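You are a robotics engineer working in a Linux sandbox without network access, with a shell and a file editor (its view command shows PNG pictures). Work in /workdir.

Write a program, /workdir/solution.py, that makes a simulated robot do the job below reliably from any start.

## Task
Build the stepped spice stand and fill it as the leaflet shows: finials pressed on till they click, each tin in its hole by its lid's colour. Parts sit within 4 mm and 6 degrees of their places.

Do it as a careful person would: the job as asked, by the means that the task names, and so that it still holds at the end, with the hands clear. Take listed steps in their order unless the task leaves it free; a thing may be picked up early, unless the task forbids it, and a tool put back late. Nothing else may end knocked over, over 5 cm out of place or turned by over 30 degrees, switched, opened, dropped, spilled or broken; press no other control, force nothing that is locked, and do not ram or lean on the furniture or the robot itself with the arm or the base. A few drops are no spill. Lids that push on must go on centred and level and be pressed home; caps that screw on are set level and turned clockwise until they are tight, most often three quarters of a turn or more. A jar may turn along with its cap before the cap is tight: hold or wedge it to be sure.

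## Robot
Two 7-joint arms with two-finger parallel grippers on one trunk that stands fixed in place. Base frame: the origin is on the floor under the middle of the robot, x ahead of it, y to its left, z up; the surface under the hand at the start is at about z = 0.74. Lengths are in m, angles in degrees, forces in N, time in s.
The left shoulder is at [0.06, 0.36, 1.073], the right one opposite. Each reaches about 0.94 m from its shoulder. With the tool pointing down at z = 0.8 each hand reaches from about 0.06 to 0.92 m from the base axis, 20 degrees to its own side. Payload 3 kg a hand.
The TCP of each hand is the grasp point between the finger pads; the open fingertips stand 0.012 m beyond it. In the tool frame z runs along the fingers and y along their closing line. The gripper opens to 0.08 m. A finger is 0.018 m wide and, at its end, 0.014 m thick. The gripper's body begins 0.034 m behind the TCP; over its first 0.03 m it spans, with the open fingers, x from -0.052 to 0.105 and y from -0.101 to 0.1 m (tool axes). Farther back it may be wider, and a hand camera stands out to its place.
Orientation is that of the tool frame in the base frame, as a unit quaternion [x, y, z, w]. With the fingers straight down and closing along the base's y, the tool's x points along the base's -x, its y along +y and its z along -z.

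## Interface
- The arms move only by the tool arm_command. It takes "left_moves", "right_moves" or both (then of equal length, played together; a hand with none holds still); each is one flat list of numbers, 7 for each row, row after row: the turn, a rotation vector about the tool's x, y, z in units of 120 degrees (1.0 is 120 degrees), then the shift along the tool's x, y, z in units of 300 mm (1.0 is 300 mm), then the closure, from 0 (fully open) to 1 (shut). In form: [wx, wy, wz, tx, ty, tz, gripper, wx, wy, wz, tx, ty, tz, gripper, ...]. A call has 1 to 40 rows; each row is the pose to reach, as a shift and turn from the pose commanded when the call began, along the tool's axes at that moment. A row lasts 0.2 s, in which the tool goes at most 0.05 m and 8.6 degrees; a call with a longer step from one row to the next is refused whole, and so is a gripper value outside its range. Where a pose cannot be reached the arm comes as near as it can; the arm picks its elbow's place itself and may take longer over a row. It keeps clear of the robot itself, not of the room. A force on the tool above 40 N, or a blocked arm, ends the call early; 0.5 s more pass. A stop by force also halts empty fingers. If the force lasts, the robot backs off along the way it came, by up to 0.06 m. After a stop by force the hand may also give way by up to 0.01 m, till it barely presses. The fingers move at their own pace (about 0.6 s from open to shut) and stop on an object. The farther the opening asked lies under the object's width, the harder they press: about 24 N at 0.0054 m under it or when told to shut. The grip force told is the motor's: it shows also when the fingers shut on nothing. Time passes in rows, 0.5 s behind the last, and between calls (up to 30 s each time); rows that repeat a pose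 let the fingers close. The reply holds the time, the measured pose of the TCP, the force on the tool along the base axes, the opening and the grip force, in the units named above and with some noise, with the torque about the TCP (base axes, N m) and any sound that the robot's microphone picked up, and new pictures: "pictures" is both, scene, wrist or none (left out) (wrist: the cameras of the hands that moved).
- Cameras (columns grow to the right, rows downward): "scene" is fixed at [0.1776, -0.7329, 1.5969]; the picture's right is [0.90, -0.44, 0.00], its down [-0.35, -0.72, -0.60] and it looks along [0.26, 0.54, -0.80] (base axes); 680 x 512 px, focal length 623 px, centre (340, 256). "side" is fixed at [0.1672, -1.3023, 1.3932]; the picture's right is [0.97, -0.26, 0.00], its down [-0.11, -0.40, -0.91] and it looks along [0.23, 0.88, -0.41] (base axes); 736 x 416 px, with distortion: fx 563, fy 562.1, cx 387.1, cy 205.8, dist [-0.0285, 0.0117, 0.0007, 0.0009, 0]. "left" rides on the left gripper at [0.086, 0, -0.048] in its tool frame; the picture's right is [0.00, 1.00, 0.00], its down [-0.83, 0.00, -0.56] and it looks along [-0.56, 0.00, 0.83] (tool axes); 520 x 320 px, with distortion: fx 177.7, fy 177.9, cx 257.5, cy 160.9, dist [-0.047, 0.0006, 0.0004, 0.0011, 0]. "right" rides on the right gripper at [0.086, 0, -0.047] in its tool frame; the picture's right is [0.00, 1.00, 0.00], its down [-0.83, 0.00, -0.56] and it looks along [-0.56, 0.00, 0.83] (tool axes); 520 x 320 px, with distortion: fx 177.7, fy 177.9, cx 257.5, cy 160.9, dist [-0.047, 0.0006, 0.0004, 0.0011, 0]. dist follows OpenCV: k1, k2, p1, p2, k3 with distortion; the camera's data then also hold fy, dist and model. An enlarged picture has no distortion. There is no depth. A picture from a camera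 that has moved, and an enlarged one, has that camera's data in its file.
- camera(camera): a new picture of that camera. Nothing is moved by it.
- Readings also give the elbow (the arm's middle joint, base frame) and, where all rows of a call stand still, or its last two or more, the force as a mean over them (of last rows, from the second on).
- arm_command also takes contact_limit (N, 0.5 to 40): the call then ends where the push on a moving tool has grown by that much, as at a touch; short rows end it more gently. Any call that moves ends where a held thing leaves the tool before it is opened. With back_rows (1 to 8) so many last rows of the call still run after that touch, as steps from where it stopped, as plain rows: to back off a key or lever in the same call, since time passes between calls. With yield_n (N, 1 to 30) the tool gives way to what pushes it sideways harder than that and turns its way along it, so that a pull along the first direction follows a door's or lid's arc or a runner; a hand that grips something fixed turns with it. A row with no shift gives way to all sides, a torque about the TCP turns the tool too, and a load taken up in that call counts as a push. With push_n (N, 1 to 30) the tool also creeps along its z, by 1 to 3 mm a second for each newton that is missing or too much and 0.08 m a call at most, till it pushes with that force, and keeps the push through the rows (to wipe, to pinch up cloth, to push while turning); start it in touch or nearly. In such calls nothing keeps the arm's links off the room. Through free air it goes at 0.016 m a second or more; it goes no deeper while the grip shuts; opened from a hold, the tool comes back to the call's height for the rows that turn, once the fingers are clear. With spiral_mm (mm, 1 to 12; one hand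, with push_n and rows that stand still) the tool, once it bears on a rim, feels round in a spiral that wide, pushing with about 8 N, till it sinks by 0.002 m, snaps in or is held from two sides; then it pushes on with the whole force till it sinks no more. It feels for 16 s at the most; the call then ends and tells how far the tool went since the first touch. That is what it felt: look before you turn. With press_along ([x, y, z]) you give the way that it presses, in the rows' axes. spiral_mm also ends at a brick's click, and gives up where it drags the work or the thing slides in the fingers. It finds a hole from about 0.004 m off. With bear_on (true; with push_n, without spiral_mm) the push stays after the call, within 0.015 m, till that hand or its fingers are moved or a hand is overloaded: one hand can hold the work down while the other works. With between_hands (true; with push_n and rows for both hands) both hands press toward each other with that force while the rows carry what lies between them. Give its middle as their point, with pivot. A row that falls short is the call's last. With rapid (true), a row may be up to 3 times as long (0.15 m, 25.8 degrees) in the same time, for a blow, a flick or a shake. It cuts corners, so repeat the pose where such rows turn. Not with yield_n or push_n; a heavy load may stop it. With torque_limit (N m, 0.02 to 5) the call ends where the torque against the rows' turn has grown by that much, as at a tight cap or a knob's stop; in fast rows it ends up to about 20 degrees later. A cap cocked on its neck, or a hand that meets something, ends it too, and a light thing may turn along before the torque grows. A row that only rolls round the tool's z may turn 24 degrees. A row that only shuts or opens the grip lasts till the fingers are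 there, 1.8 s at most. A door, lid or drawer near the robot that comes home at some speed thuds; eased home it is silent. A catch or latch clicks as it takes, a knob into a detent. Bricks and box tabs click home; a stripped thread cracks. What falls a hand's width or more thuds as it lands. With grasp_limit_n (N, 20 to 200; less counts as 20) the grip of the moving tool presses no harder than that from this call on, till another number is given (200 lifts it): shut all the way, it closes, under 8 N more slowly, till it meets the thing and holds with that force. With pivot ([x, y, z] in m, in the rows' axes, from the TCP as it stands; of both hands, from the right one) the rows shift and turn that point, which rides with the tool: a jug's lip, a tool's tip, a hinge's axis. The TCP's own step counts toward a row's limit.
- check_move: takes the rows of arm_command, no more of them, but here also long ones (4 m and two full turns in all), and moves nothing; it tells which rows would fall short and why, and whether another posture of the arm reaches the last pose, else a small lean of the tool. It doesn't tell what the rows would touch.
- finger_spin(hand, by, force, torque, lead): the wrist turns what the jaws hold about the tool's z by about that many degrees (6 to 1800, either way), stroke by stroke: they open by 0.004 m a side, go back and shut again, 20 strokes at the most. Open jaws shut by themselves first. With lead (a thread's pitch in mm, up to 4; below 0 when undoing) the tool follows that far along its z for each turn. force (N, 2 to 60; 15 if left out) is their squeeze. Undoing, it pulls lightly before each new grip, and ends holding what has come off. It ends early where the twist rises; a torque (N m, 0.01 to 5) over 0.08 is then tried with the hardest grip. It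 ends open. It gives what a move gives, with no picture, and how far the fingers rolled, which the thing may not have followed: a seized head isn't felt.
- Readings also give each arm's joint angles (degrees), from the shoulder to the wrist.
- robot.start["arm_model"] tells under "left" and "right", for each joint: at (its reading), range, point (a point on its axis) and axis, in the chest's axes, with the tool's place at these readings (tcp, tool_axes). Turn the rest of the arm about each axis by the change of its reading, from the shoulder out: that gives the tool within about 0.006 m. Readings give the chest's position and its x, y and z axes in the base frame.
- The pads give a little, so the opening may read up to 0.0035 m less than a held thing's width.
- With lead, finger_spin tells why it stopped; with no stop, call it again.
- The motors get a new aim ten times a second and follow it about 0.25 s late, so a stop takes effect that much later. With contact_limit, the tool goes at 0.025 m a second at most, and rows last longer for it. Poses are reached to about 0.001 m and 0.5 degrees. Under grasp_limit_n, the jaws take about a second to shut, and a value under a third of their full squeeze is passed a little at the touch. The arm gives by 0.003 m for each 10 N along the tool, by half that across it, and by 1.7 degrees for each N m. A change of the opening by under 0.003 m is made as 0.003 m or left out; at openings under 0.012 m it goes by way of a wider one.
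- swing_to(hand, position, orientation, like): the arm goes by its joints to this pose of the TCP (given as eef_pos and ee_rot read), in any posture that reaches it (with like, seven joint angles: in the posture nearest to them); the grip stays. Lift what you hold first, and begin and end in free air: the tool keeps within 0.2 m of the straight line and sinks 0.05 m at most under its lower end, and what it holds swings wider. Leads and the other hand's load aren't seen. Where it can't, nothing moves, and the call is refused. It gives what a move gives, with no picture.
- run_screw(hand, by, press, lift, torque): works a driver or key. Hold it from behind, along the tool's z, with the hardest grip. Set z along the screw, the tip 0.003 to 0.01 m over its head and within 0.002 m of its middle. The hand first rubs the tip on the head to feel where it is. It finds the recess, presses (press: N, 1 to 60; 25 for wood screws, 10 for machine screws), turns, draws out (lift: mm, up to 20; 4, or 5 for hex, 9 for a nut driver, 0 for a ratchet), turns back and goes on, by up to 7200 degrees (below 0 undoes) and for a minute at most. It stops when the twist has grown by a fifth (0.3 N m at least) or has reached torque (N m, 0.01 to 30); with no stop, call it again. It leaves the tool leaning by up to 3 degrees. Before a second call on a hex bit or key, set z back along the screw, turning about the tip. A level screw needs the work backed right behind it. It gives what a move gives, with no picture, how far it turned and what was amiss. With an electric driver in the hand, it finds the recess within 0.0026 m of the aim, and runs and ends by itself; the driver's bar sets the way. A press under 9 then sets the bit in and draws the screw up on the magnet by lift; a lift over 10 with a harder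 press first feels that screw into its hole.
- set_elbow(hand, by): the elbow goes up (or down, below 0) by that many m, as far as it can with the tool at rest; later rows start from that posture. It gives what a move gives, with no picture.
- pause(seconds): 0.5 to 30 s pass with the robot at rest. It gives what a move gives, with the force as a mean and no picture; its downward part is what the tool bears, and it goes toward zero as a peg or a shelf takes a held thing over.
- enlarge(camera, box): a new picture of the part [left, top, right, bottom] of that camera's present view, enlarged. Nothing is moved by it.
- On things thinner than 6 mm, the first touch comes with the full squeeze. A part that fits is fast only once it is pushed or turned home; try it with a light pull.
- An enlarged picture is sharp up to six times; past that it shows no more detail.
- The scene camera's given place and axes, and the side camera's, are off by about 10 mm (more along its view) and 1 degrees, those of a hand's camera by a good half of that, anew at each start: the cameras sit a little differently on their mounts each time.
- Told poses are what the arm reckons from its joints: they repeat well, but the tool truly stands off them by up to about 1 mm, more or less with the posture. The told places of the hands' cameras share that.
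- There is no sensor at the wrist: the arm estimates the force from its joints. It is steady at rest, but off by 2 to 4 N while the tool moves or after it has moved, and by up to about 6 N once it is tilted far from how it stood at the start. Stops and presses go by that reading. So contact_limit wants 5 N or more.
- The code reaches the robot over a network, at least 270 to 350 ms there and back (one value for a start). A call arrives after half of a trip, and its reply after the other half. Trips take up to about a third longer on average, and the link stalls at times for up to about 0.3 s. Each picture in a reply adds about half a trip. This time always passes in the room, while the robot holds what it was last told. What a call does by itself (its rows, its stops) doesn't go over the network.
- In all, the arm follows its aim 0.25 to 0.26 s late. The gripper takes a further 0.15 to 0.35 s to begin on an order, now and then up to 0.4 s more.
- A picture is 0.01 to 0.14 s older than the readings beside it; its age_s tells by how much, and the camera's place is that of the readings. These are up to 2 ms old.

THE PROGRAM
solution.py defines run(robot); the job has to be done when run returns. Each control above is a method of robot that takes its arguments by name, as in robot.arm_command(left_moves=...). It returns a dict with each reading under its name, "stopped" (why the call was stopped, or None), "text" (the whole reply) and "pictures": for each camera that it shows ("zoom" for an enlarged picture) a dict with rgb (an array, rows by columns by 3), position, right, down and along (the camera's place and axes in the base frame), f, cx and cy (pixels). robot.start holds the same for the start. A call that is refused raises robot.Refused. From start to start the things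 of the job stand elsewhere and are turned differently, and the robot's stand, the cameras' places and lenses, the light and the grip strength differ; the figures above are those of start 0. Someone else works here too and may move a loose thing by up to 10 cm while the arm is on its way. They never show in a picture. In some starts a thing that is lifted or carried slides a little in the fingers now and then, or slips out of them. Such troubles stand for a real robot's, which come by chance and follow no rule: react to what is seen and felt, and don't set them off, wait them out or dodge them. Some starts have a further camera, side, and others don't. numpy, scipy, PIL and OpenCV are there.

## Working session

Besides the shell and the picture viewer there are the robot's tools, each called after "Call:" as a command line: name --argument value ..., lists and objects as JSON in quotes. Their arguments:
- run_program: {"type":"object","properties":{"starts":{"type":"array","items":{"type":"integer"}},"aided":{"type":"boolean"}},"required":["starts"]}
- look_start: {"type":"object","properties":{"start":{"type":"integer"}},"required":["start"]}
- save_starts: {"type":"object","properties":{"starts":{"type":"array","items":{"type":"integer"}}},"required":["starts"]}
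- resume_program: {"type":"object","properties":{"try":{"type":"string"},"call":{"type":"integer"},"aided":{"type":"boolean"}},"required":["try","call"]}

Start 0 reads:
t: 0.0
left_eef_pos: [0.5998, 0.313, 1.051]
left_ee_rot: [0.0, 1.0, 0.0, 0.0]
left_wrist_force: [0.0, 0.0, 0.0]
left_wrist_torque: [0.0, 0.0, 0.0]
left_gripper_width: 0.08
left_grip_force: 0.0
left_joint angles: [4.9, 0.2, 0.1, 121.4, 0.0, 58.4, 5.0]
left_elbow: [0.1429, 0.353, 1.3889]
right_eef_pos: [0.6331, -0.2155, 1.0737]
right_ee_rot: [0.0, 1.0, 0.0, -0.001]
right_wrist_force: [0.0, 0.0, 0.0]
right_wrist_torque: [0.0, 0.0, 0.0]
right_gripper_width: 0.08
right_grip_force: 0.0
right_joint angles: [9.6, 7.4, 4.8, 108.8, -0.7, 63.9, 14.6]
right_elbow: [0.1791, -0.333, 1.3759]
chest position: [0.0003, 0.0, 1.073]
chest axes: [[1.0, 0.0, 0.0], [0.0, 1.0, 0.0], [0.0, 0.0, 1.0]]
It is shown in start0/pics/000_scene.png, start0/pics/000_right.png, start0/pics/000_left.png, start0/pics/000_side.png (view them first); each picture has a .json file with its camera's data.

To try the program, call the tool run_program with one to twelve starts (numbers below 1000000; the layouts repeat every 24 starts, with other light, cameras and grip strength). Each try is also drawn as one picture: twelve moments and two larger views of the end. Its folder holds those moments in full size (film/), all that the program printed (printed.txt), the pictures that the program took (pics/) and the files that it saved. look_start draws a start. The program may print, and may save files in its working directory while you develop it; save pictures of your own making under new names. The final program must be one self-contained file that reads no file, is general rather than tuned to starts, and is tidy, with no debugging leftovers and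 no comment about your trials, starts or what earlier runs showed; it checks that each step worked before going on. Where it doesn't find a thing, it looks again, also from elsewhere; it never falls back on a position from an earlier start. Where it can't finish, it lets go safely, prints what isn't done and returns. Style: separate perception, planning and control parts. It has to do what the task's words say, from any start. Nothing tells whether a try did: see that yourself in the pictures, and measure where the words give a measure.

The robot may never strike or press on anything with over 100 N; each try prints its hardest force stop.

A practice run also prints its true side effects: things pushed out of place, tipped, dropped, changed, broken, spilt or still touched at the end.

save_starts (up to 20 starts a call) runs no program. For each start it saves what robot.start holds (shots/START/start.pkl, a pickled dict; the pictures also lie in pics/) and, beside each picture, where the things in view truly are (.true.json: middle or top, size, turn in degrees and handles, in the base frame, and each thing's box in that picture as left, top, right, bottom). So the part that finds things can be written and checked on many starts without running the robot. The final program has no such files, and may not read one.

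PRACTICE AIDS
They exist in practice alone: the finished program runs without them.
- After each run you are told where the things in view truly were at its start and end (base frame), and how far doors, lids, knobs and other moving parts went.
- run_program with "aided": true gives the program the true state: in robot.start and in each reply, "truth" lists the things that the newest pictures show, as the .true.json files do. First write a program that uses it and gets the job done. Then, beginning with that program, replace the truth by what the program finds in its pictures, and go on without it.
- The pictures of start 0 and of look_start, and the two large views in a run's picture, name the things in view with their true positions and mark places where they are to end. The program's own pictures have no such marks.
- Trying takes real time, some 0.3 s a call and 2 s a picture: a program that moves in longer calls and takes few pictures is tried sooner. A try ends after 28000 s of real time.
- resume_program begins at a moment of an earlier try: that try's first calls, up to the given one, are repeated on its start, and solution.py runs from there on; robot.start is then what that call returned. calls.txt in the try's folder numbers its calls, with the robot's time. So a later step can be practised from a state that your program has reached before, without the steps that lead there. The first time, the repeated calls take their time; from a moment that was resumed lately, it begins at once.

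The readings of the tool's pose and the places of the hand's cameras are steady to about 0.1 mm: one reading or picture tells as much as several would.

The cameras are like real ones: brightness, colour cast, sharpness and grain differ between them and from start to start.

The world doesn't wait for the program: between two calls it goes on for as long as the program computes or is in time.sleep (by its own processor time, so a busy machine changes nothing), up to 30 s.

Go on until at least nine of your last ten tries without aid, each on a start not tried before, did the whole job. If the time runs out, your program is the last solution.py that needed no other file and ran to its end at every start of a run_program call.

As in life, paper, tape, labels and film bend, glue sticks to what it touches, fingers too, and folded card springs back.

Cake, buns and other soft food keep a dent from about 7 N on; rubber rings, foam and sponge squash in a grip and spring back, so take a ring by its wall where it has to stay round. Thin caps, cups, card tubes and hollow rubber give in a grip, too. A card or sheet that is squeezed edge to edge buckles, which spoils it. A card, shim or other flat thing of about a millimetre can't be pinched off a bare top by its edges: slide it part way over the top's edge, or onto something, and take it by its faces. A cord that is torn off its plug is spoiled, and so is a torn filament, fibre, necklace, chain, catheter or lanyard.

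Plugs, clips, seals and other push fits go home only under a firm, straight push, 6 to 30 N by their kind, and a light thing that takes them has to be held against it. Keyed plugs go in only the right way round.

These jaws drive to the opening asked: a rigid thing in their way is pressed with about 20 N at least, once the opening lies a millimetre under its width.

```bash
cd /workdir; ls -laR . | head -50; cat start0/pics/*.json; nproc; python3 --version
```

```text
.:
total 16
drwxr-xr-x  4 agent agent 4096 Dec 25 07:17 .
drwxr-xr-x 22 root  root  4096 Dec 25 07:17 ..
drwxr-xr-x  2 agent agent 4096 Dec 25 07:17 pics
drwxr-xr-x  3 agent agent 4096 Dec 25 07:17 start0

./pics:
total 8
drwxr-xr-x 2 agent agent 4096 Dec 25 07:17 .
drwxr-xr-x 4 agent agent 4096 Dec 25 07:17 ..

./start0:
total 12
drwxr-xr-x 3 agent agent 4096 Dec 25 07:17 .
drwxr-xr-x 4 agent agent 4096 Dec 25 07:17 ..
drwxr-xr-x 2 agent agent 4096 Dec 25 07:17 pics

./start0/pics:
total 1448
drwxr-xr-x 2 agent agent   4096 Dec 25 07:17 .
drwxr-xr-x 3 agent agent   4096 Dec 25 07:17 ..
-rw-r--r-- 1 agent agent    273 Jan  1  1970 000_left.json
-rw-r--r-- 1 agent agent 273754 Jan  1  1970 000_left.png
-rw-r--r-- 1 agent agent    270 Jan  1  1970 000_right.json
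-rw-r--r-- 1 agent agent 252915 Jan  1  1970 000_right.png
-rw-r--r-- 1 agent agent    197 Jan  1  1970 000_scene.json
-rw-r--r-- 1 agent agent 526251 Jan  1  1970 000_scene.png
-rw-r--r-- 1 agent agent    275 Jan  1  1970 000_side.json
-rw-r--r-- 1 agent agent 397387 Jan  1  1970 000_side.png
{"position": [0.5137, 0.313, 1.0984], "right": [0.0006, 1.0, -0.0001], "down": [0.8263, -0.0005, 0.5632], "along": [0.5632, -0.0004, -0.8263], "f": 177.7, "cx": 257.5, "cy": 160.9, "fy": 177.9, "dist": [-0.047, 0.0006, 0.0004, 0.0011, 0], "model": "radial", "age_s": 0.049}{"position": [0.5468, -0.2153, 1.1213], "right": [0.0003, 1.0, 0.0001], "down": [0.8267, -0.0002, 0.5625], "along": [0.5625, -0.0, -0.8267], "f": 177.7, "cx": 257.5, "cy": 160.9, "fy": 177.9, "dist": [-0.047, 0.0006, 0.0004, 0.0011, 0], "model": "radial", "age_s": 0.03}{"position": [0.1776, -0.7329, 1.5969], "right": [0.8985, -0.439, 0.0], "down": [-0.3513, -0.719, -0.5996], "along": [0.2632, 0.5388, -0.8003], "f": 622.7, "cx": 340.0, "cy": 256.0, "age_s": 0.044}{"position": [0.1672, -1.3023, 1.3932], "right": [0.9667, -0.2561, 0.0], "down": [-0.1063, -0.4012, -0.9098], "along": [0.233, 0.8795, -0.415], "f": 563.0, "cx": 387.1, "cy": 205.8, "fy": 562.1, "dist": [-0.0285, 0.0117, 0.0007, 0.0009, 0], "model": "radial", "age_s": 0.019}2
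Python 3.13.15
```

View /workdir/start0/pics/000_scene.png

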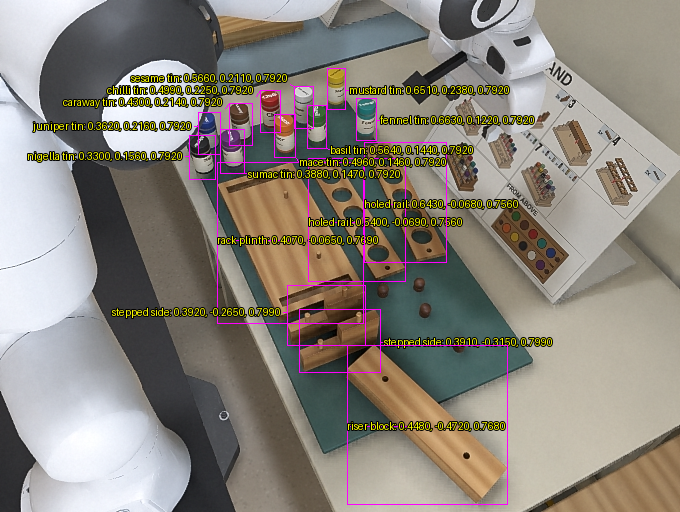

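View /workdir/start0/pics/000_right.png

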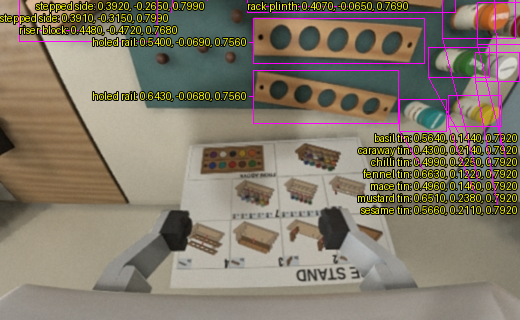

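View /workdir/start0/pics/000_left.png

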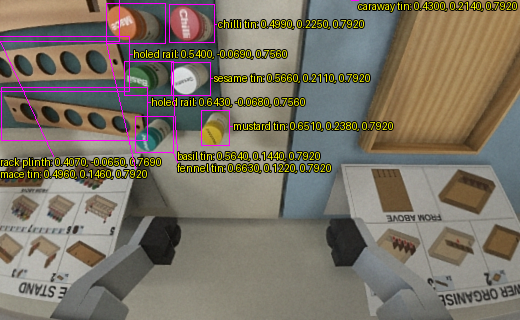

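View /workdir/start0/pics/000_side.png

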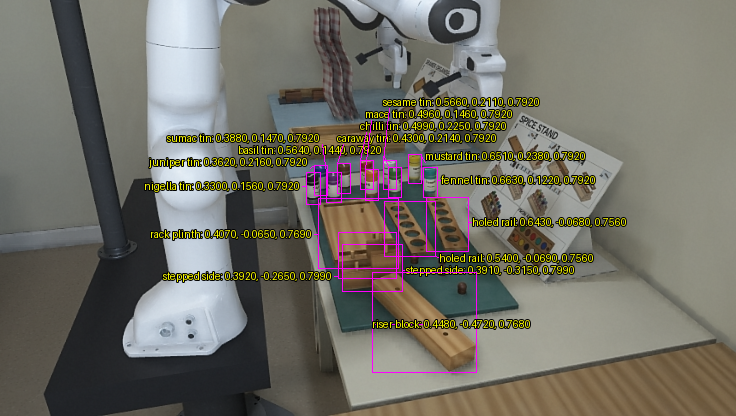

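Call:
save_starts --starts '[0,1,2,3,4,5,6,7,8,9,10,11]'

```text
shots/0: start.pkl, pics/000_scene.true.json, pics/000_right.true.json, pics/000_left.true.json, pics/000_side.true.json
shots/1: start.pkl, pics/000_scene.true.json, pics/000_right.true.json, pics/000_left.true.json, pics/000_side.true.json
shots/2: start.pkl, pics/000_scene.true.json, pics/000_right.true.json, pics/000_left.true.json, pics/000_side.true.json
shots/3: start.pkl, pics/000_scene.true.json, pics/000_right.true.json, pics/000_left.true.json, pics/000_side.true.json
shots/4: start.pkl, pics/000_scene.true.json, pics/000_right.true.json, pics/000_left.true.json, pics/000_side.true.json
shots/5: start.pkl, pics/000_scene.true.json, pics/000_right.true.json, pics/000_left.true.json, pics/000_side.true.json
shots/6: start.pkl, pics/000_scene.true.json, pics/000_right.true.json, pics/000_left.true.json, pics/000_side.true.json
shots/7: start.pkl, pics/000_scene.true.json, pics/000_right.true.json, pics/000_left.true.json, pics/000_side.true.json
shots/8: start.pkl, pics/000_scene.true.json, pics/000_right.true.json, pics/000_left.true.json, pics/000_side.true.json
shots/9: start.pkl, pics/000_scene.true.json, pics/000_right.true.json, pics/000_left.true.json, pics/000_side.true.json
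shots/10: start.pkl, pics/000_scene.true.json, pics/000_right.true.json, pics/000_left.true.json, pics/000_side.true.json
shots/11: start.pkl, pics/000_scene.true.json, pics/000_right.true.json, pics/000_left.true.json, pics/000_side.true.json
```

Call:
save_starts --starts '[12,13,14,15,16,17,18,19,20,21,22,23]'

```text
shots/12: start.pkl, pics/000_scene.true.json, pics/000_right.true.json, pics/000_left.true.json, pics/000_side.true.json
shots/13: start.pkl, pics/000_scene.true.json, pics/000_right.true.json, pics/000_left.true.json, pics/000_side.true.json
shots/14: start.pkl, pics/000_scene.true.json, pics/000_right.true.json, pics/000_left.true.json, pics/000_side.true.json
shots/15: start.pkl, pics/000_scene.true.json, pics/000_right.true.json, pics/000_left.true.json, pics/000_side.true.json
shots/16: start.pkl, pics/000_scene.true.json, pics/000_right.true.json, pics/000_left.true.json, pics/000_side.true.json
shots/17: start.pkl, pics/000_scene.true.json, pics/000_right.true.json, pics/000_left.true.json, pics/000_side.true.json
shots/18: start.pkl, pics/000_scene.true.json, pics/000_right.true.json, pics/000_left.true.json, pics/000_side.true.json
shots/19: start.pkl, pics/000_scene.true.json, pics/000_right.true.json, pics/000_left.true.json, pics/000_side.true.json
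shots/20: start.pkl, pics/000_scene.true.json, pics/000_right.true.json, pics/000_left.true.json, pics/000_side.true.json
shots/21: start.pkl, pics/000_scene.true.json, pics/000_right.true.json, pics/000_left.true.json, pics/000_side.true.json
shots/22: start.pkl, pics/000_scene.true.json, pics/000_right.true.json, pics/000_left.true.json, pics/000_side.true.json
shots/23: start.pkl, pics/000_scene.true.json, pics/000_right.true.json, pics/000_left.true.json, pics/000_side.true.json
```

```bash
cd /workdir; ls -R shots/0; cat shots/0/pics/000_scene.true.json; python3 -c "
import pickle
d=pickle.load(open('shots/0/start.pkl','rb'))
for k,v in d.items():
    if k=='pictures':
        for c,p in v.items(): print(c,{a:(b if a!='rgb' else b.shape) for a,b in p.items()})
    else: print(k,':',v)
"
```

```text
shots/0:
pics
start.pkl

shots/0/pics:
000_left.json
000_left.png
000_left.true.json
000_right.json
000_right.png
000_right.true.json
000_scene.json
000_scene.png
000_scene.true.json
000_side.json
000_side.png
000_side.true.json
{"time_s": 0.0, "things": [{"name": "rack plinth", "centre": [0.407, -0.065, 0.769], "size": [0.32, 0.15, 0.034], "yaw": -92.0, "tilt": 0, "foot_top_z": [0.752, 0.786], "box": [217, 162, 363, 323]}, {"name": "stepped side", "centre": [0.392, -0.265, 0.799], "size": [0.016, 0.124, 0.095], "yaw": -92.0, "tilt": 0, "foot_top_z": [0.752, 0.847], "box": [287, 285, 365, 345]}, {"name": "stepped side", "centre": [0.391, -0.315, 0.799], "size": [0.016, 0.124, 0.095], "yaw": -92.0, "tilt": 0, "foot_top_z": [0.752, 0.847], "box": [299, 309, 380, 372]}, {"name": "riser block", "centre": [0.448, -0.472, 0.768], "size": [0.252, 0.056, 0.035], "yaw": -71.0, "tilt": 5, "foot_top_z": [0.74, 0.796], "box": [347, 345, 507, 504]}, {"name": "holed rail", "centre":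 [0.54, -0.069, 0.756], "size": [0.298, 0.056, 0.009], "yaw": -92.0, "tilt": 0, "foot_top_z": [0.752, 0.761], "box": [308, 158, 405, 281]}, {"name": "holed rail", "centre": [0.643, -0.068, 0.756], "size": [0.298, 0.056, 0.009], "yaw": -99.0, "tilt": 0, "foot_top_z": [0.752, 0.761], "box": [364, 142, 446, 262]}, {"name": "basil tin", "centre": [0.564, 0.144, 0.792], "size": [0.037, 0.037, 0.08], "yaw": -107.0, "tilt": 0, "foot_top_z": [0.752, 0.832], "box": [307, 105, 326, 148]}, {"name": "caraway tin", "centre": [0.43, 0.214, 0.792], "size": [0.037, 0.037, 0.08], "yaw": -90.0, "tilt": 0, "foot_top_z": [0.752, 0.832], "box": [229, 103, 252, 145]}, {"name": "chilli tin", "centre": [0.499, 0.225, 0.792], "size": [0.037, 0.037, 0.08], "yaw": -1.0, "tilt": 0, "foot_top_z": [0.752, 0.832], "box": [260, 90, 280, 132]}, {"name": "fennel tin", "centre": [0.663, 0.122, 0.792], "size": [0.037, 0.037, 0.08], "yaw": -6.0, "tilt": 0, "foot_top_z": [0.752, 0.832], "box": [356, 98, 376, 140]}, {"name": "juniper tin", "centre": [0.362, 0.216, 0.792], "size": [0.037, 0.037, 0.08], "yaw": -90.0, "tilt": 0, "foot_top_z": [0.752, 0.832], "box": [198, 112, 220, 154]}, {"name": "mace tin", "centre": [0.496, 0.146, 0.792], "size": [0.037, 0.037, 0.08], "yaw": -73.0, "tilt": 0, "foot_top_z": [0.752, 0.832], "box": [274, 114, 295, 157]}, {"name": "mustard tin", "centre": [0.651, 0.238, 0.792], "size": [0.037, 0.037, 0.08], "yaw": -158.0, "tilt": 0, "foot_top_z": [0.752, 0.832], "box": [327, 68, 345, 109]}, {"name": "nigella tin", "centre": [0.33, 0.156, 0.792], "size": [0.037, 0.037, 0.08], "yaw": -135.0, "tilt": 0, "foot_top_z": [0.752, 0.832], "box": [189, 135, 215, 179]}, {"name": "sesame tin", "centre": [0.566, 0.211, 0.792], "size": [0.037, 0.037, 0.08], "yaw": -73.0, "tilt": 0, "foot_top_z":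 [0.752, 0.832], "box": [294, 86, 313, 128]}, {"name": "sumac tin", "centre": [0.388, 0.147, 0.792], "size": [0.037, 0.037, 0.08], "yaw": 82.0, "tilt": 0, "foot_top_z": [0.752, 0.832], "box": [220, 129, 244, 173]}]}stopped : None
text : t: 0.0
left_eef_pos: [0.5998, 0.313, 1.051]
left_ee_rot: [0.0, 1.0, 0.0, 0.0]
left_wrist_force: [0.0, 0.0, 0.0]
left_wrist_torque: [0.0, 0.0, 0.0]
left_gripper_width: 0.08
left_grip_force: 0.0
left_joint angles: [4.9, 0.2, 0.1, 121.4, 0.0, 58.4, 5.0]
left_elbow: [0.1429, 0.353, 1.3889]
right_eef_pos: [0.6331, -0.2155, 1.0737]
right_ee_rot: [0.0, 1.0, 0.0, -0.001]
right_wrist_force: [0.0, 0.0, 0.0]
right_wrist_torque: [0.0, 0.0, 0.0]
right_gripper_width: 0.08
right_grip_force: 0.0
right_joint angles: [9.6, 7.4, 4.8, 108.8, -0.7, 63.9, 14.6]
right_elbow: [0.1791, -0.333, 1.3759]
chest position: [0.0003, 0.0, 1.073]
chest axes: [[1.0, 0.0, 0.0], [0.0, 1.0, 0.0], [0.0, 0.0, 1.0]]
t : 0.0
left_eef_pos : [0.5998, 0.313, 1.051]
left_ee_rot : [0.0, 1.0, 0.0, 0.0]
left_wrist_force : [0.0, 0.0, 0.0]
left_wrist_torque : [0.0, 0.0, 0.0]
left_gripper_width : 0.08
left_grip_force : 0.0
left_joint angles : [4.9, 0.2, 0.1, 121.4, 0.0, 58.4, 5.0]
left_elbow : [0.1429, 0.353, 1.3889]
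right_eef_pos : [0.6331, -0.2155, 1.0737]
right_ee_rot : [0.0, 1.0, 0.0, -0.001]
right_wrist_force : [0.0, 0.0, 0.0]
right_wrist_torque : [0.0, 0.0, 0.0]
right_gripper_width : 0.08
right_grip_force : 0.0
right_joint angles : [9.6, 7.4, 4.8, 108.8, -0.7, 63.9, 14.6]
right_elbow : [0.1791, -0.333, 1.3759]
chest position : [0.0003, 0.0, 1.073]
chest axes : [[1.0, 0.0, 0.0], [0.0, 1.0, 0.0], [0.0, 0.0, 1.0]]
scene {'position': array([ 0.1776, -0.7329,  1.5969]), 'right': array([ 0.8985, -0.439 ,  0.    ]), 'down': array([-0.3513, -0.719 , -0.5996]), 'along': array([ 0.2632,  0.5388, -0.8003]), 'f': 622.7, 'cx': 340.0, 'cy': 256.0, 'age_s': 0.044, 'rgb': (512, 680, 3)}
right {'position': array([ 0.5468, -0.2153,  1.1213]), 'right': array([3.e-04, 1.e+00, 1.e-04]), 'down': array([ 8.267e-01, -2.000e-04,  5.625e-01]), 'along': array([ 0.5625, -0.    , -0.8267]), 'f': 177.7, 'cx': 257.5, 'cy': 160.9, 'fy': 177.9, 'dist': array([-0.047 ,  0.0006,  0.0004,  0.0011,  0.    ]), 'model': 'radial', 'age_s': 0.03, 'rgb': (320, 520, 3)}
left {'position': array([0.5137, 0.313 , 1.0984]), 'right': array([ 6.e-04,  1.e+00, -1.e-04]), 'down': array([ 8.263e-01, -5.000e-04,  5.632e-01]), 'along': array([ 5.632e-01, -4.000e-04, -8.263e-01]), 'f': 177.7, 'cx': 257.5, 'cy': 160.9, 'fy': 177.9, 'dist': array([-0.047 ,  0.0006,  0.0004,  0.0011,  0.    ]), 'model': 'radial', 'age_s': 0.049, 'rgb': (320, 520, 3)}
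side {'position': array([ 0.1672, -1.3023,  1.3932]), 'right': array([ 0.9667, -0.2561,  0.    ]), 'down': array([-0.1063, -0.4012, -0.9098]), 'along': array([ 0.233 ,  0.8795, -0.415 ]), 'f': 563.0, 'cx': 387.1, 'cy': 205.8, 'fy': 562.1, 'dist': array([-0.0285,  0.0117,  0.0007,  0.0009,  0.    ]), 'model': 'radial', 'age_s': 0.019, 'rgb': (416, 736, 3)}
arm_model : {'left': {'at': [4.86, 0.16, 0.12, 121.42, -0.01, 58.44, 4.99], 'range': [[-164.0, 164.0], [-99.0, 99.0], [-164.0, 164.0], [6.0, 174.0], [-164.0, 164.0], [-33.0, 179.0], [-209.0, 119.0]], 'point': [[0.06, 0.36, 0.0], [0.06, 0.36, 0.0], [0.0609, 0.3599, 0.316], [0.1431, 0.3528, 0.3158], [0.512, 0.3206, 0.185], [0.512, 0.3206, 0.185], [0.5996, 0.3129, 0.0779]], 'axis': [[0.0, 0.0, -1.0], [0.0848, 0.9964, 0.0], [-0.0028, 0.0002, -1.0], [0.0869, 0.9962, 0.0], [-0.8487, 0.0741, 0.5237], [0.087, 0.9962, 0.0001], [0.0003, -0.0001, 1.0]], 'slides': [False, False, False, False, False, False, False], 'tcp': [0.5996, 0.3129, -0.0221], 'tool_axes': [[-1.0, 0.0, 0.0003], [0.0, 1.0, 0.0001], [-0.0003, 0.0001, -1.0]]}, 'right': {'at': [9.58, 7.36, 4.76, 108.79, -0.66, 63.94, 14.58], 'range': [[-164.0, 164.0], [-99.0, 99.0], [-164.0, 164.0], [6.0, 174.0], [-164.0, 164.0], [-33.0, 179.0], [-209.0, 119.0]], 'point': [[0.06, -0.36, 0.0], [0.06, -0.36, 0.0], [0.0999, -0.3533, 0.3134], [0.1792, -0.3329, 0.3029], [0.5482, -0.2378, 0.2079], [0.5482, -0.2378, 0.2079], [0.6332, -0.2156, 0.1008]], 'axis': [[0.0, 0.0, 1.0], [-0.1664, 0.9861, 0.0], [0.1262, 0.0213, 0.9918], [-0.2471, 0.9689, 0.0106], [0.8688, 0.2264, -0.4403], [-0.252, 0.9677, 0.0003], [-0.0011, 0.0, -1.0]], 'slides': [False, False, False, False, False, False, False], 'tcp': [0.6331, -0.2156, 0.0008], 'tool_axes': [[-1.0, -0.0003, 0.0011], [-0.0003, 1.0, 0.0], [-0.0011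, 0.0, -1.0]]}}
```

```bash
cd /workdir; cat > mont.py <<'E'
import sys,pickle,numpy as np,cv2
from PIL import Image
def mont(ims,cols,name):
    h=max(i.shape[0] for i in ims);w=max(i.shape[1] for i in ims)
    rows=(len(ims)+cols-1)//cols
    M=np.zeros((rows*h,cols*w,3),np.uint8)
    for k,i in enumerate(ims):
        M[k//cols*h:k//cols*h+i.shape[0],k%cols*w:k%cols*w+i.shape[1]]=i
    Image.fromarray(M).save(name)
if __name__=='__main__':
    for g in range(4):
        ims=[]
        for s in range(g*6,g*6+6):
            d=pickle.load(open(f'shots/{s}/start.pkl','rb'))
            im=d['pictures']['scene']['rgb'].copy()
            cv2.putText(im,str(s),(10,30),0,1,(255,255,0),2)
            ims.append(im)
            print(s,list(d['pictures']),d['pictures']['scene']['position'],d['pictures']['scene']['along'],d['pictures']['scene']['f'],im.shape,d['left_eef_pos'],d['right_eef_pos'],d['chest position'],d['pictures']['left']['f'],d['pictures']['left']['rgb'].shape)
        mont(ims,3,f'/tmp/m{g}.png')
E
python3 mont.py
```

```text
0 ['scene', 'right', 'left', 'side'] [ 0.1776 -0.7329  1.5969] [ 0.2632  0.5388 -0.8003] 622.7 (512, 680, 3) [0.5998, 0.313, 1.051] [0.6331, -0.2155, 1.0737] [0.0003, 0.0, 1.073] 177.7 (320, 520, 3)
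1 ['scene', 'right', 'left', 'side'] [ 0.4402 -0.874   1.41  ] [ 0.0969  0.7829 -0.6145] 520.9 (512, 680, 3) [0.5822, 0.2897, 1.0133] [0.498, -0.2103, 1.0843] [0.0001, -0.0001, 1.073] 177.7 (320, 520, 3)
2 ['scene', 'right', 'left', 'side'] [ 0.1555 -0.8948  1.3677] [ 0.2704  0.7714 -0.5761] 557.3 (512, 680, 3) [0.6381, 0.1846, 1.0383] [0.5894, -0.2332, 1.0147] [0.0, 0.0001, 1.073] 177.7 (320, 520, 3)
3 ['scene', 'right', 'left', 'side'] [ 0.2143 -0.7543  1.4795] [ 0.2794  0.7092 -0.6473] 582.5 (512, 680, 3) [0.4733, 0.2438, 1.0108] [0.6549, -0.1942, 1.0602] [0.0001, 0.0001, 1.0729] 177.7 (320, 520, 3)
4 ['scene', 'right', 'left', 'side'] [ 0.0511 -1.0739  1.5605] [ 0.3623  0.7652 -0.5321] 703.4 (512, 680, 3) [0.574, 0.3358, 1.0616] [0.6786, -0.1558, 1.0391] [-0.0001, -0.0002, 1.0731] 177.7 (320, 520, 3)
5 ['scene', 'right', 'left', 'side'] [ 0.3832 -0.8231  1.4832] [ 0.1204  0.7262 -0.6769] 521.6 (512, 680, 3) [0.5185, 0.2296, 1.0322] [0.6126, -0.2401, 1.1018] [0.0, 0.0001, 1.0732] 177.7 (320, 520, 3)
6 ['scene', 'right', 'left', 'side'] [ 0.2349 -0.9494  1.4077] [ 0.2467  0.7711 -0.587 ] 596.7 (512, 680, 3) [0.5806, 0.1435, 0.9957] [0.5553, -0.3746, 1.0009] [0.0, -0.0001, 1.0731] 177.7 (320, 520, 3)
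7 ['scene', 'right', 'left', 'side'] [-0.0437 -0.7939  1.3829] [ 0.5635  0.6363 -0.5268] 618.1 (512, 680, 3) [0.6556, 0.2394, 1.0183] [0.4709, -0.2453, 1.0768] [0.0003, -0.0001, 1.0731] 177.7 (320, 520, 3)
8 ['scene', 'right', 'left', 'side'] [ 0.1226 -0.7142  1.5644] [ 0.366   0.5394 -0.7584] 619.8 (512, 680, 3) [0.521, 0.2111, 1.0867] [0.5841, -0.2708, 1.0855] [0.0, 0.0001, 1.073] 177.7 (320, 520, 3)
9 ['scene', 'right', 'left', 'side'] [-0.1499 -0.8722  1.6247] [ 0.4989  0.5716 -0.6514] 703.4 (512, 680, 3) [0.5242, 0.2841, 1.0458] [0.5015, -0.2507, 1.0314] [0.0, 0.0003, 1.0728] 177.7 (320, 520, 3)
10 ['scene', 'right', 'left', 'side'] [ 0.8193 -1.218   1.5911] [-0.1758  0.7965 -0.5785] 703.4 (512, 680, 3) [0.5874, 0.1755, 0.993] [0.5318, -0.2763, 1.0256] [-0.0, 0.0, 1.073] 177.7 (320, 520, 3)
11 ['scene', 'right', 'left', 'side'] [ 0.0311 -0.9862  1.6841] [ 0.3038  0.6852 -0.662 ] 703.4 (512, 680, 3) [0.6133, 0.3117, 1.0524] [0.4904, -0.2149, 1.046] [-0.0, 0.0001, 1.0731] 177.7 (320, 520, 3)
12 ['scene', 'right', 'left', 'side'] [ 0.2673 -0.8569  1.3756] [ 0.1883  0.7803 -0.5963] 549.9 (512, 680, 3) [0.5924, 0.2004, 1.0536] [0.551, -0.4302, 1.0979] [0.0001, -0.0, 1.0729] 177.7 (320, 520, 3)
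13 ['scene', 'right', 'left', 'side'] [ 0.2139 -0.709   1.6629] [ 0.2665  0.495  -0.8271] 697.5 (512, 680, 3) [0.5999, 0.152, 1.031] [0.5668, -0.2301, 1.085] [-0.0001, 0.0001, 1.0732] 177.7 (320, 520, 3)
14 ['scene', 'right', 'left', 'side'] [0.0974 0.6389 1.4463] [ 0.4939 -0.5725 -0.6545] 618.8 (512, 680, 3) [0.6272, 0.2637, 1.0512] [0.5105, -0.189, 1.0538] [-0.0001, 0.0001, 1.0726] 177.7 (320, 520, 3)
15 ['scene', 'right', 'left', 'side'] [ 0.1485 -0.6505  1.4932] [ 0.4239  0.6101 -0.6694] 546.5 (512, 680, 3) [0.5471, 0.2679, 1.0199] [0.5204, -0.1149, 1.0079] [0.0002, -0.0, 1.073] 177.7 (320, 520, 3)
16 ['scene', 'right', 'left', 'side'] [0.0551 0.2176 1.6647] [ 0.4865 -0.3456 -0.8024] 695.1 (512, 680, 3) [0.6375, 0.1588, 1.0278] [0.5501, -0.291, 1.0119] [0.0001, -0.0001, 1.0731] 177.7 (320, 520, 3)
17 ['scene', 'right', 'left', 'side'] [ 0.2012 -0.8242  1.3952] [ 0.4222  0.7294 -0.5383] 633.3 (512, 680, 3) [0.6343, 0.272, 0.9997] [0.5522, -0.2289, 1.0791] [0.0001, 0.0, 1.0729] 177.7 (320, 520, 3)
18 ['scene', 'right', 'left', 'side'] [ 0.1604 -0.8269  1.4422] [ 0.3195  0.7357 -0.5972] 595.3 (512, 680, 3) [0.5314, 0.2581, 1.0485] [0.5599, -0.2054, 1.0768] [-0.0001, -0.0001, 1.073] 177.7 (320, 520, 3)
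19 ['scene', 'right', 'left', 'side'] [ 0.9104 -0.5664  1.464 ] [-0.3979  0.5895 -0.703 ] 518.3 (512, 680, 3) [0.4633, 0.288, 1.0613] [0.5904, -0.2657, 1.0793] [-0.0, -0.0, 1.073] 177.7 (320, 520, 3)
20 ['scene', 'right', 'left', 'side'] [ 0.0888 -0.6524  1.5255] [ 0.4692  0.5428 -0.6966] 667.5 (512, 680, 3) [0.5896, 0.3239, 1.034] [0.4858, -0.1711, 1.0941] [-0.0, 0.0, 1.073] 177.7 (320, 520, 3)
21 ['scene', 'right', 'left', 'side'] [ 0.2348 -0.7563  1.384 ] [ 0.3232  0.7439 -0.585 ] 603.6 (512, 680, 3) [0.5136, 0.2475, 1.0723] [0.6321, -0.1378, 1.0319] [-0.0, 0.0002, 1.0729] 177.7 (320, 520, 3)
22 ['scene', 'right', 'left', 'side'] [0.1349 0.59   1.4081] [ 0.4145 -0.6417 -0.6453] 678.5 (512, 680, 3) [0.6534, 0.2276, 1.0744] [0.5292, -0.2069, 1.0692] [0.0, 0.0001, 1.073] 177.7 (320, 520, 3)
23 ['scene', 'right', 'left', 'side'] [ 0.0562 -0.7086  1.5328] [ 0.3904  0.5385 -0.7467] 585.7 (512, 680, 3) [0.4052, 0.0657, 1.0771] [0.4895, -0.3922, 1.0938] [-0.0001, -0.0001, 1.0732] 177.7 (320, 520, 3)
```

View /tmp/m0.png

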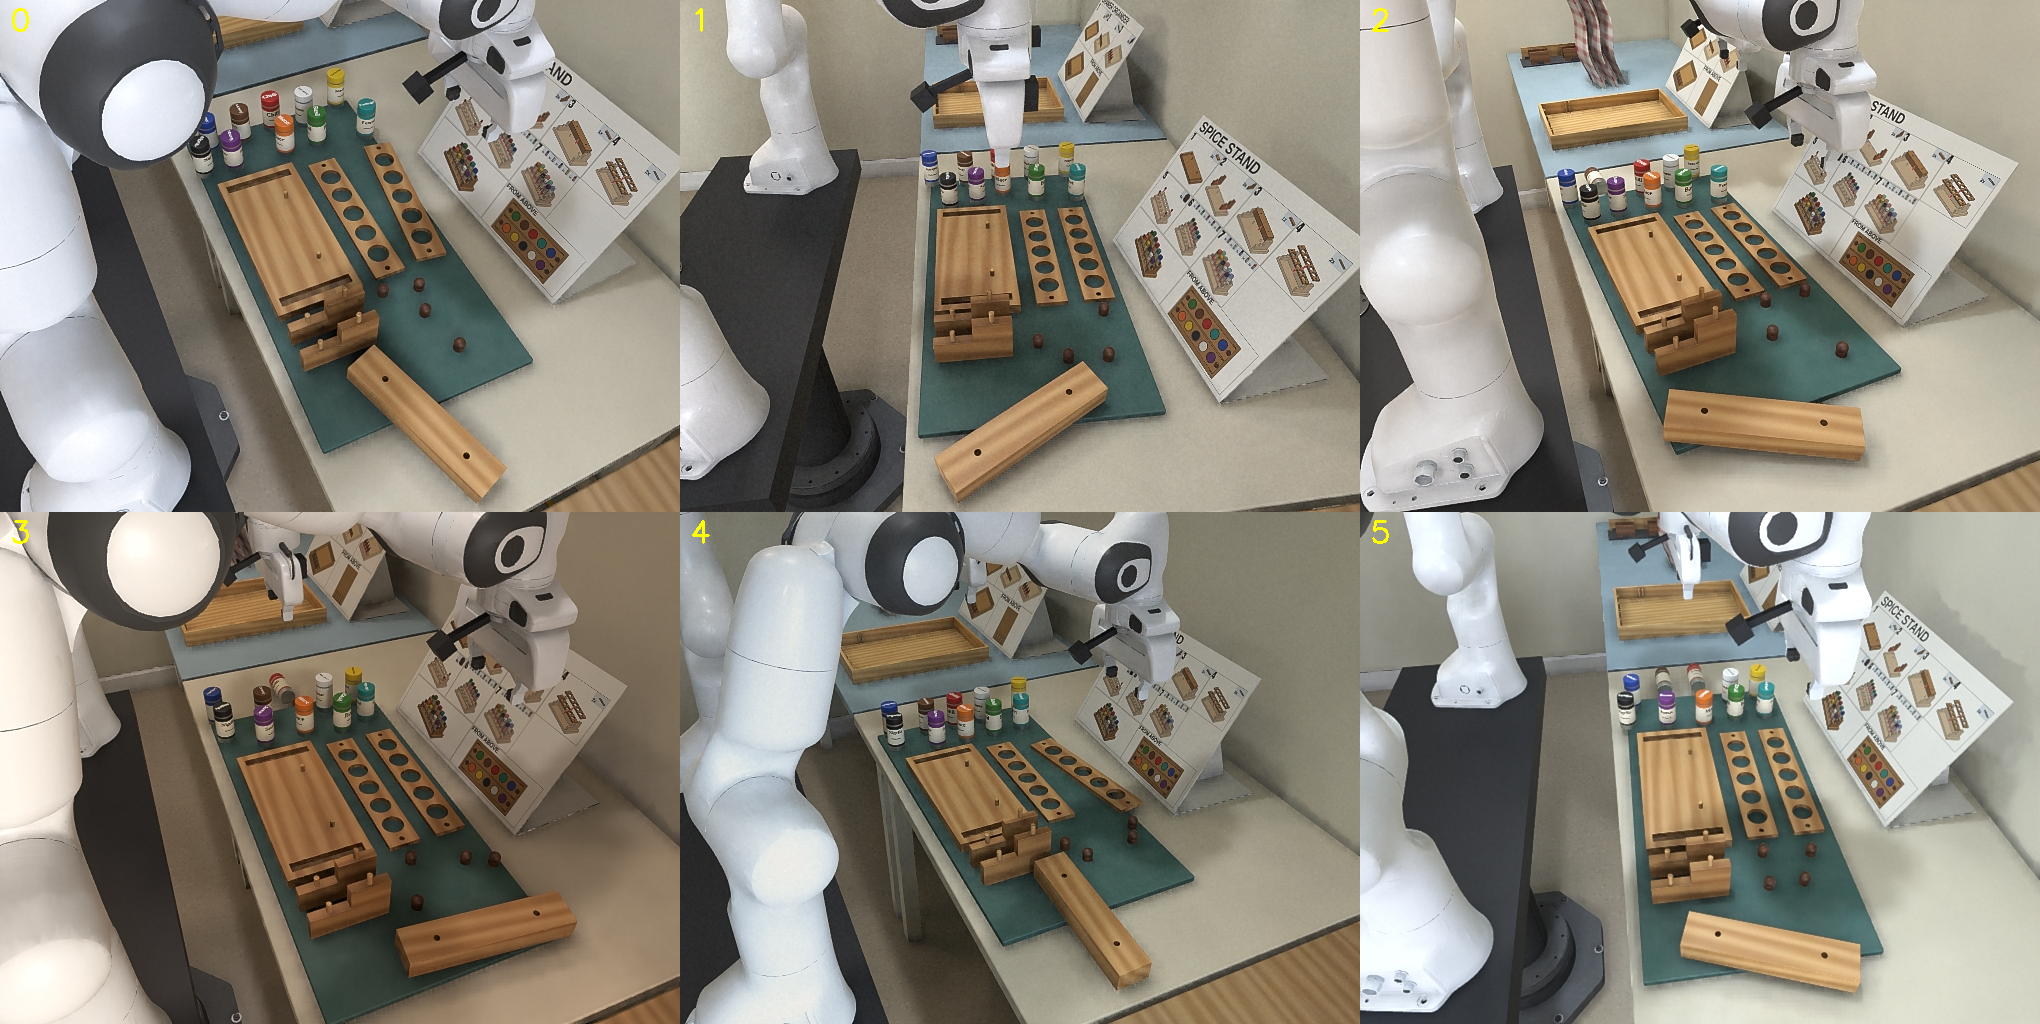

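View /tmp/m1.png

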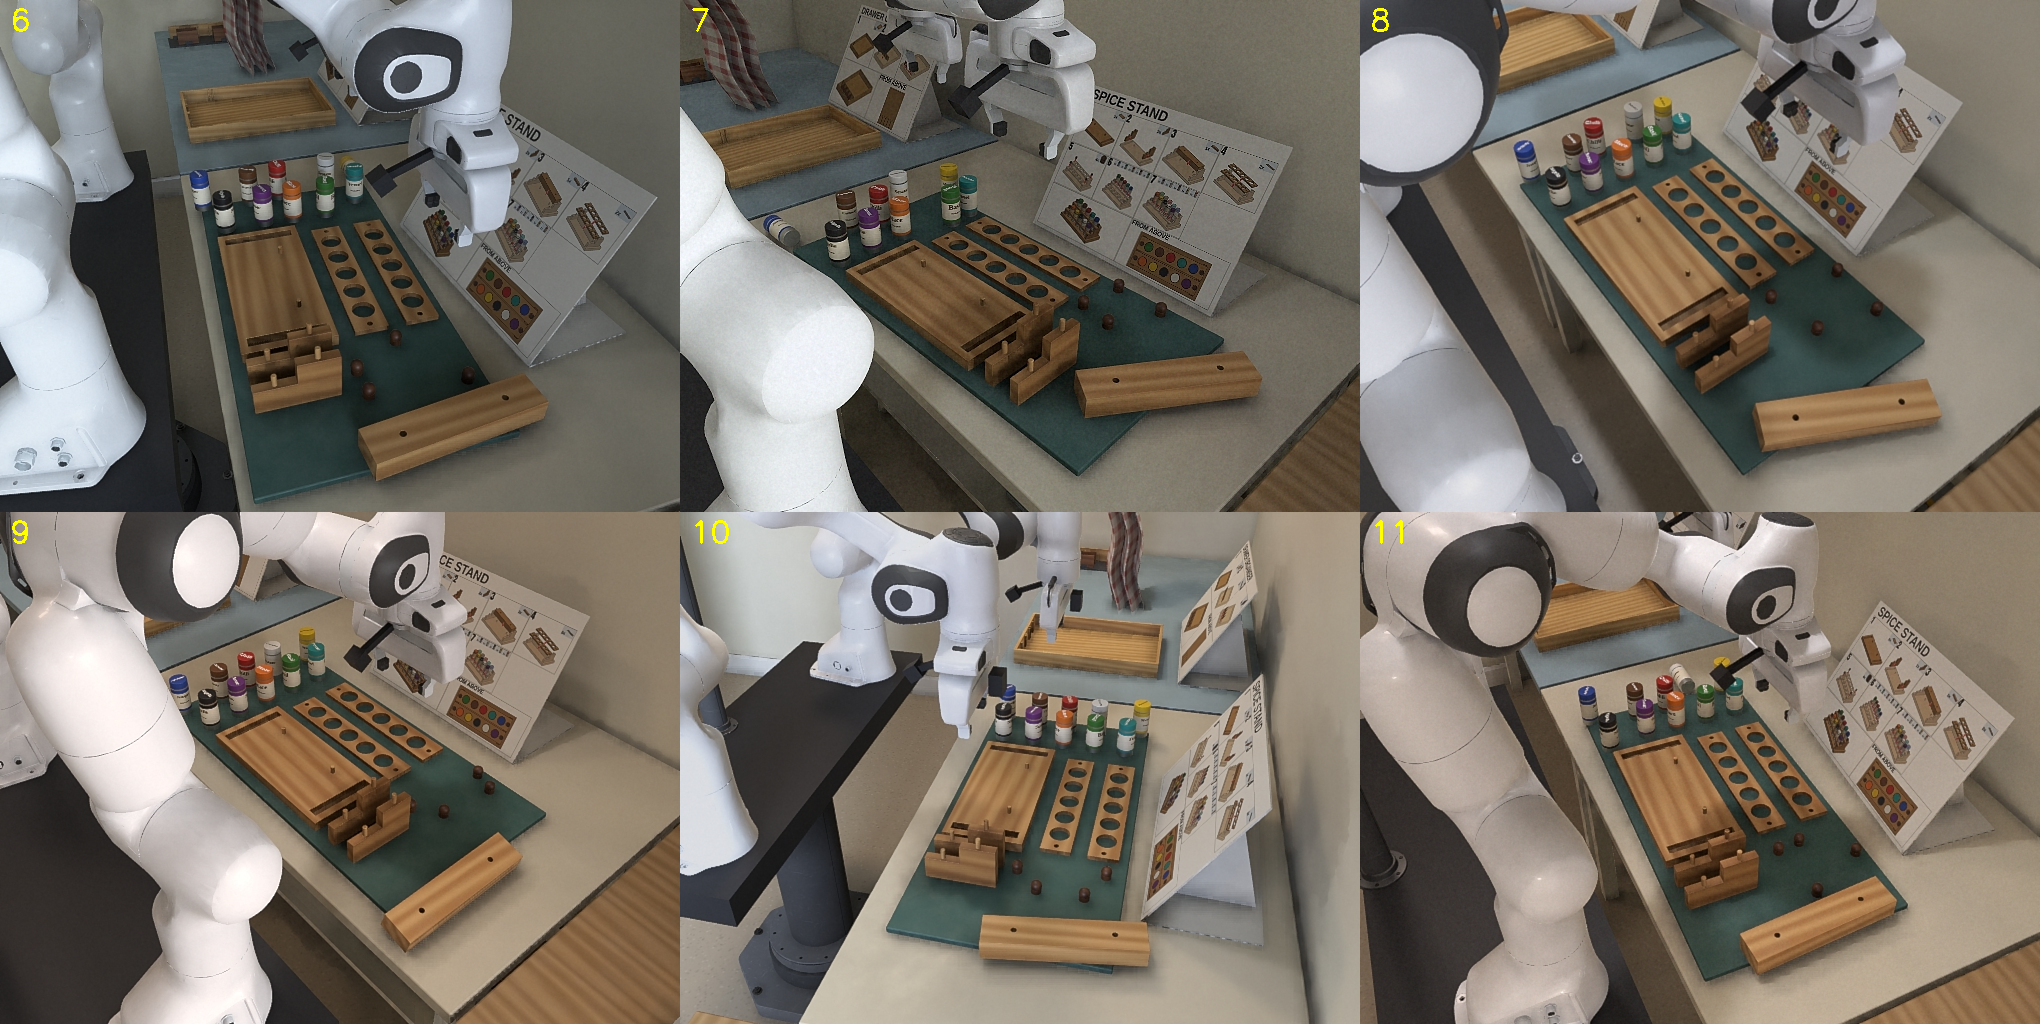

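```bash
cd /workdir; python3 -c "
import json,glob
for s in range(24):
    T={}
    for c in ['scene','side','left','right']:
        for t in json.load(open(f'shots/{s}/pics/000_{c}.true.json'))['things']:
            T[(t['name'],tuple(t['centre']))]=t
    print('---',s,len(T))
    out=[]
    for (n,c),t in T.items():
        if 'tin' in n:
            if t['tilt']>0 or abs(t['foot_top_z'][0]-0.752)>0.001 : out.append(f'{n[:4]} {c[0]},{c[1]} t{t[\"tilt\"]} z{t[\"foot_top_z\"][0]}')
        else: out.append(f'{n[:2]} {c[0]},{c[1]} y{t[\"yaw\"]:.0f}'+(f' t{t[\"tilt\"]} z{t[\"foot_top_z\"][0]}' if t['tilt'] or t['foot_top_z'][0]!=0.752 else ''))
    print(' | '.join(out))
"
```

```text
--- 0 16
ra 0.407,-0.065 y-92 | st 0.392,-0.265 y-92 | st 0.391,-0.315 y-92 | ri 0.448,-0.472 y-71 t5 z0.74 | ho 0.54,-0.069 y-92 | ho 0.643,-0.068 y-99
--- 1 16
ra 0.456,-0.049 y-91 | st 0.442,-0.249 y-91 | st 0.441,-0.299 y-91 | ri 0.503,-0.449 y-152 t7 z0.74 | ho 0.589,-0.052 y-91 | ho 0.675,-0.054 y-91
--- 2 16
ra 0.361,-0.088 y-87 | st 0.36,-0.288 y-87 | st 0.363,-0.338 y-87 | ri 0.399,-0.49 y155 t7 z0.74 | ho 0.494,-0.082 y-87 | ho 0.58,-0.078 y-87 | cara 0.342,0.292 t90 z0.738
--- 3 16
ra 0.408,-0.043 y-90 | st 0.399,-0.243 y-90 | st 0.4,-0.293 y-90 | ri 0.57,-0.391 y-6 | ho 0.541,-0.042 y-90 | ho 0.627,-0.041 y-90 | chil 0.49,0.341 t90 z0.733 | juni 0.327,0.291 t0 z0.74
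--- 4 16
ra 0.452,0.024 y-90 | st 0.443,-0.176 y-90 | st 0.443,-0.226 y-90 | ri 0.497,-0.379 y-88 t5 z0.74 | ho 0.585,0.025 y-90 | ho 0.701,0.0 y100
--- 5 16
ra 0.459,-0.086 y-92 | st 0.442,-0.285 y-92 | st 0.441,-0.335 y-92 | ri 0.537,-0.458 y158 | ho 0.591,-0.09 y-92 | ho 0.677,-0.093 y-92 | cara 0.471,0.287 t90 z0.74 | chil 0.554,0.291 t90 z0.737
--- 6 16
ra 0.354,-0.156 y-91 | st 0.34,-0.356 y-91 | st 0.339,-0.406 y-91 | ri 0.524,-0.519 y5 | ho 0.487,-0.158 y-91 | ho 0.573,-0.16 y-91 | must 0.615,0.207 t90 z0.737
--- 7 16
ra 0.421,-0.104 y-87 | st 0.423,-0.304 y-87 | st 0.426,-0.354 y-87 | ri 0.539,-0.481 y-31 | ho 0.554,-0.096 y-87 | ho 0.64,-0.091 y-87 | juni 0.32,0.273 t90 z0.737
--- 8 16
ra 0.426,-0.09 y-88 | st 0.421,-0.291 y-88 | st 0.423,-0.341 y-88 | ri 0.506,-0.495 y-24 t7 z0.74 | ho 0.559,-0.087 y-88 | ho 0.645,-0.084 y-88
--- 9 16
ra 0.433,-0.044 y-91 | st 0.42,-0.244 y-91 | st 0.419,-0.294 y-91 | ri 0.433,-0.451 y180 t15 z0.74 | ho 0.566,-0.046 y-91 | ho 0.652,-0.048 y-91
--- 10 16
ra 0.542,-0.116 y-91 | st 0.53,-0.316 y-91 | st 0.529,-0.366 y-91 | ri 0.724,-0.479 y9 | ho 0.675,-0.118 y-91 | ho 0.761,-0.119 y-91
--- 11 16
ra 0.371,-0.063 y-93 | st 0.352,-0.263 y-93 | st 0.35,-0.313 y-93 | ri 0.458,-0.44 y-178 | ho 0.504,-0.069 y-93 | ho 0.59,-0.073 y-93 | sesa 0.544,0.304 t90 z0.733
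--- 12 16
ra 0.413,-0.142 y-92 | st 0.397,-0.342 y-92 | st 0.395,-0.392 y-92 | ri 0.478,-0.474 y-2 | ho 0.546,-0.146 y-92 | ho 0.632,-0.149 y-92 | juni 0.377,0.194 t0 z0.74
--- 13 16
ra 0.416,-0.116 y-90 | st 0.405,-0.316 y-90 | st 0.405,-0.366 y-90 | ri 0.582,-0.499 y-17 | ho 0.549,-0.117 y-90 | ho 0.635,-0.117 y-90 | chil 0.506,0.218 t0 z0.74 | juni 0.325,0.272 t90 z0.733
--- 14 16
ra 0.535,-0.013 y-89 | st 0.528,-0.213 y-89 | st 0.529,-0.263 y-89 | ri 0.696,-0.4 y-45 t6 z0.74 | ho 0.668,-0.011 y-89 | ho 0.754,-0.01 y-89 | juni 0.445,0.359 t90 z0.733 | must 0.76,0.379 t90 z0.737
--- 15 16
ra 0.488,-0.013 y-89 | st 0.483,-0.213 y-89 | st 0.484,-0.263 y-89 | ri 0.558,-0.382 y161 | ho 0.621,-0.01 y-89 | ho 0.707,-0.008 y-89 | sesa 0.626,0.376 t90 z0.737
--- 16 16
ra 0.488,-0.144 y-89 | st 0.481,-0.344 y-89 | st 0.482,-0.394 y-89 | ri 0.534,-0.546 y141 t6 z0.74 | ho 0.621,-0.142 y-89 | ho 0.707,-0.14 y-89 | cara 0.458,0.189 t0 z0.74 | must 0.735,0.235 t90 z0.735
--- 17 16
ra 0.514,-0.045 y-90 | st 0.504,-0.245 y-90 | st 0.504,-0.295 y-90 | ri 0.686,-0.415 y157 | ho 0.647,-0.045 y-90 | ho 0.757,-0.044 y84 | must 0.762,0.337 t90 z0.737 | sesa 0.705,0.289 t0 z0.74
--- 18 16
ra 0.388,-0.078 y-90 | st 0.378,-0.278 y-90 | st 0.378,-0.328 y-90 | ri 0.536,-0.433 y15 | ho 0.521,-0.077 y-90 | ho 0.607,-0.077 y-90 | must 0.613,0.309 t90 z0.732
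--- 19 16
ra 0.458,-0.024 y-90 | st 0.448,-0.224 y-90 | st 0.448,-0.274 y-90 | ri 0.533,-0.354 y0 | ho 0.591,-0.024 y-90 | ho 0.677,-0.024 y-90 | sesa 0.635,0.364 t90 z0.737
--- 20 16
ra 0.49,-0.01 y-89 | st 0.482,-0.21 y-89 | st 0.482,-0.26 y-89 | ri 0.576,-0.402 y-40 t6 z0.74 | ho 0.623,-0.008 y-89 | ho 0.709,-0.008 y-89 | juni 0.416,0.357 t90 z0.732
--- 21 16
ra 0.483,-0.01 y-93 | st 0.463,-0.21 y-93 | st 0.461,-0.26 y-93 | ri 0.575,-0.37 y-13 | ho 0.616,-0.017 y-93 | ho 0.72,0.001 y94 | chil 0.577,0.374 t90 z0.737
--- 22 16
ra 0.364,-0.095 y-90 | st 0.354,-0.295 y-90 | st 0.354,-0.345 y-90 | ri 0.494,-0.494 y158 t8 z0.74 | ho 0.497,-0.095 y-90 | ho 0.583,-0.095 y-90 | sesa 0.523,0.24 t0 z0.74
--- 23 16
ra 0.375,-0.198 y-88 | st 0.373,-0.398 y-88 | st 0.375,-0.448 y-88 | ri 0.463,-0.525 y2 | ho 0.508,-0.193 y-88 | ho 0.594,-0.189 y-88 | cara 0.353,0.137 t0 z0.74 | must 0.604,0.189 t90 z0.732
```

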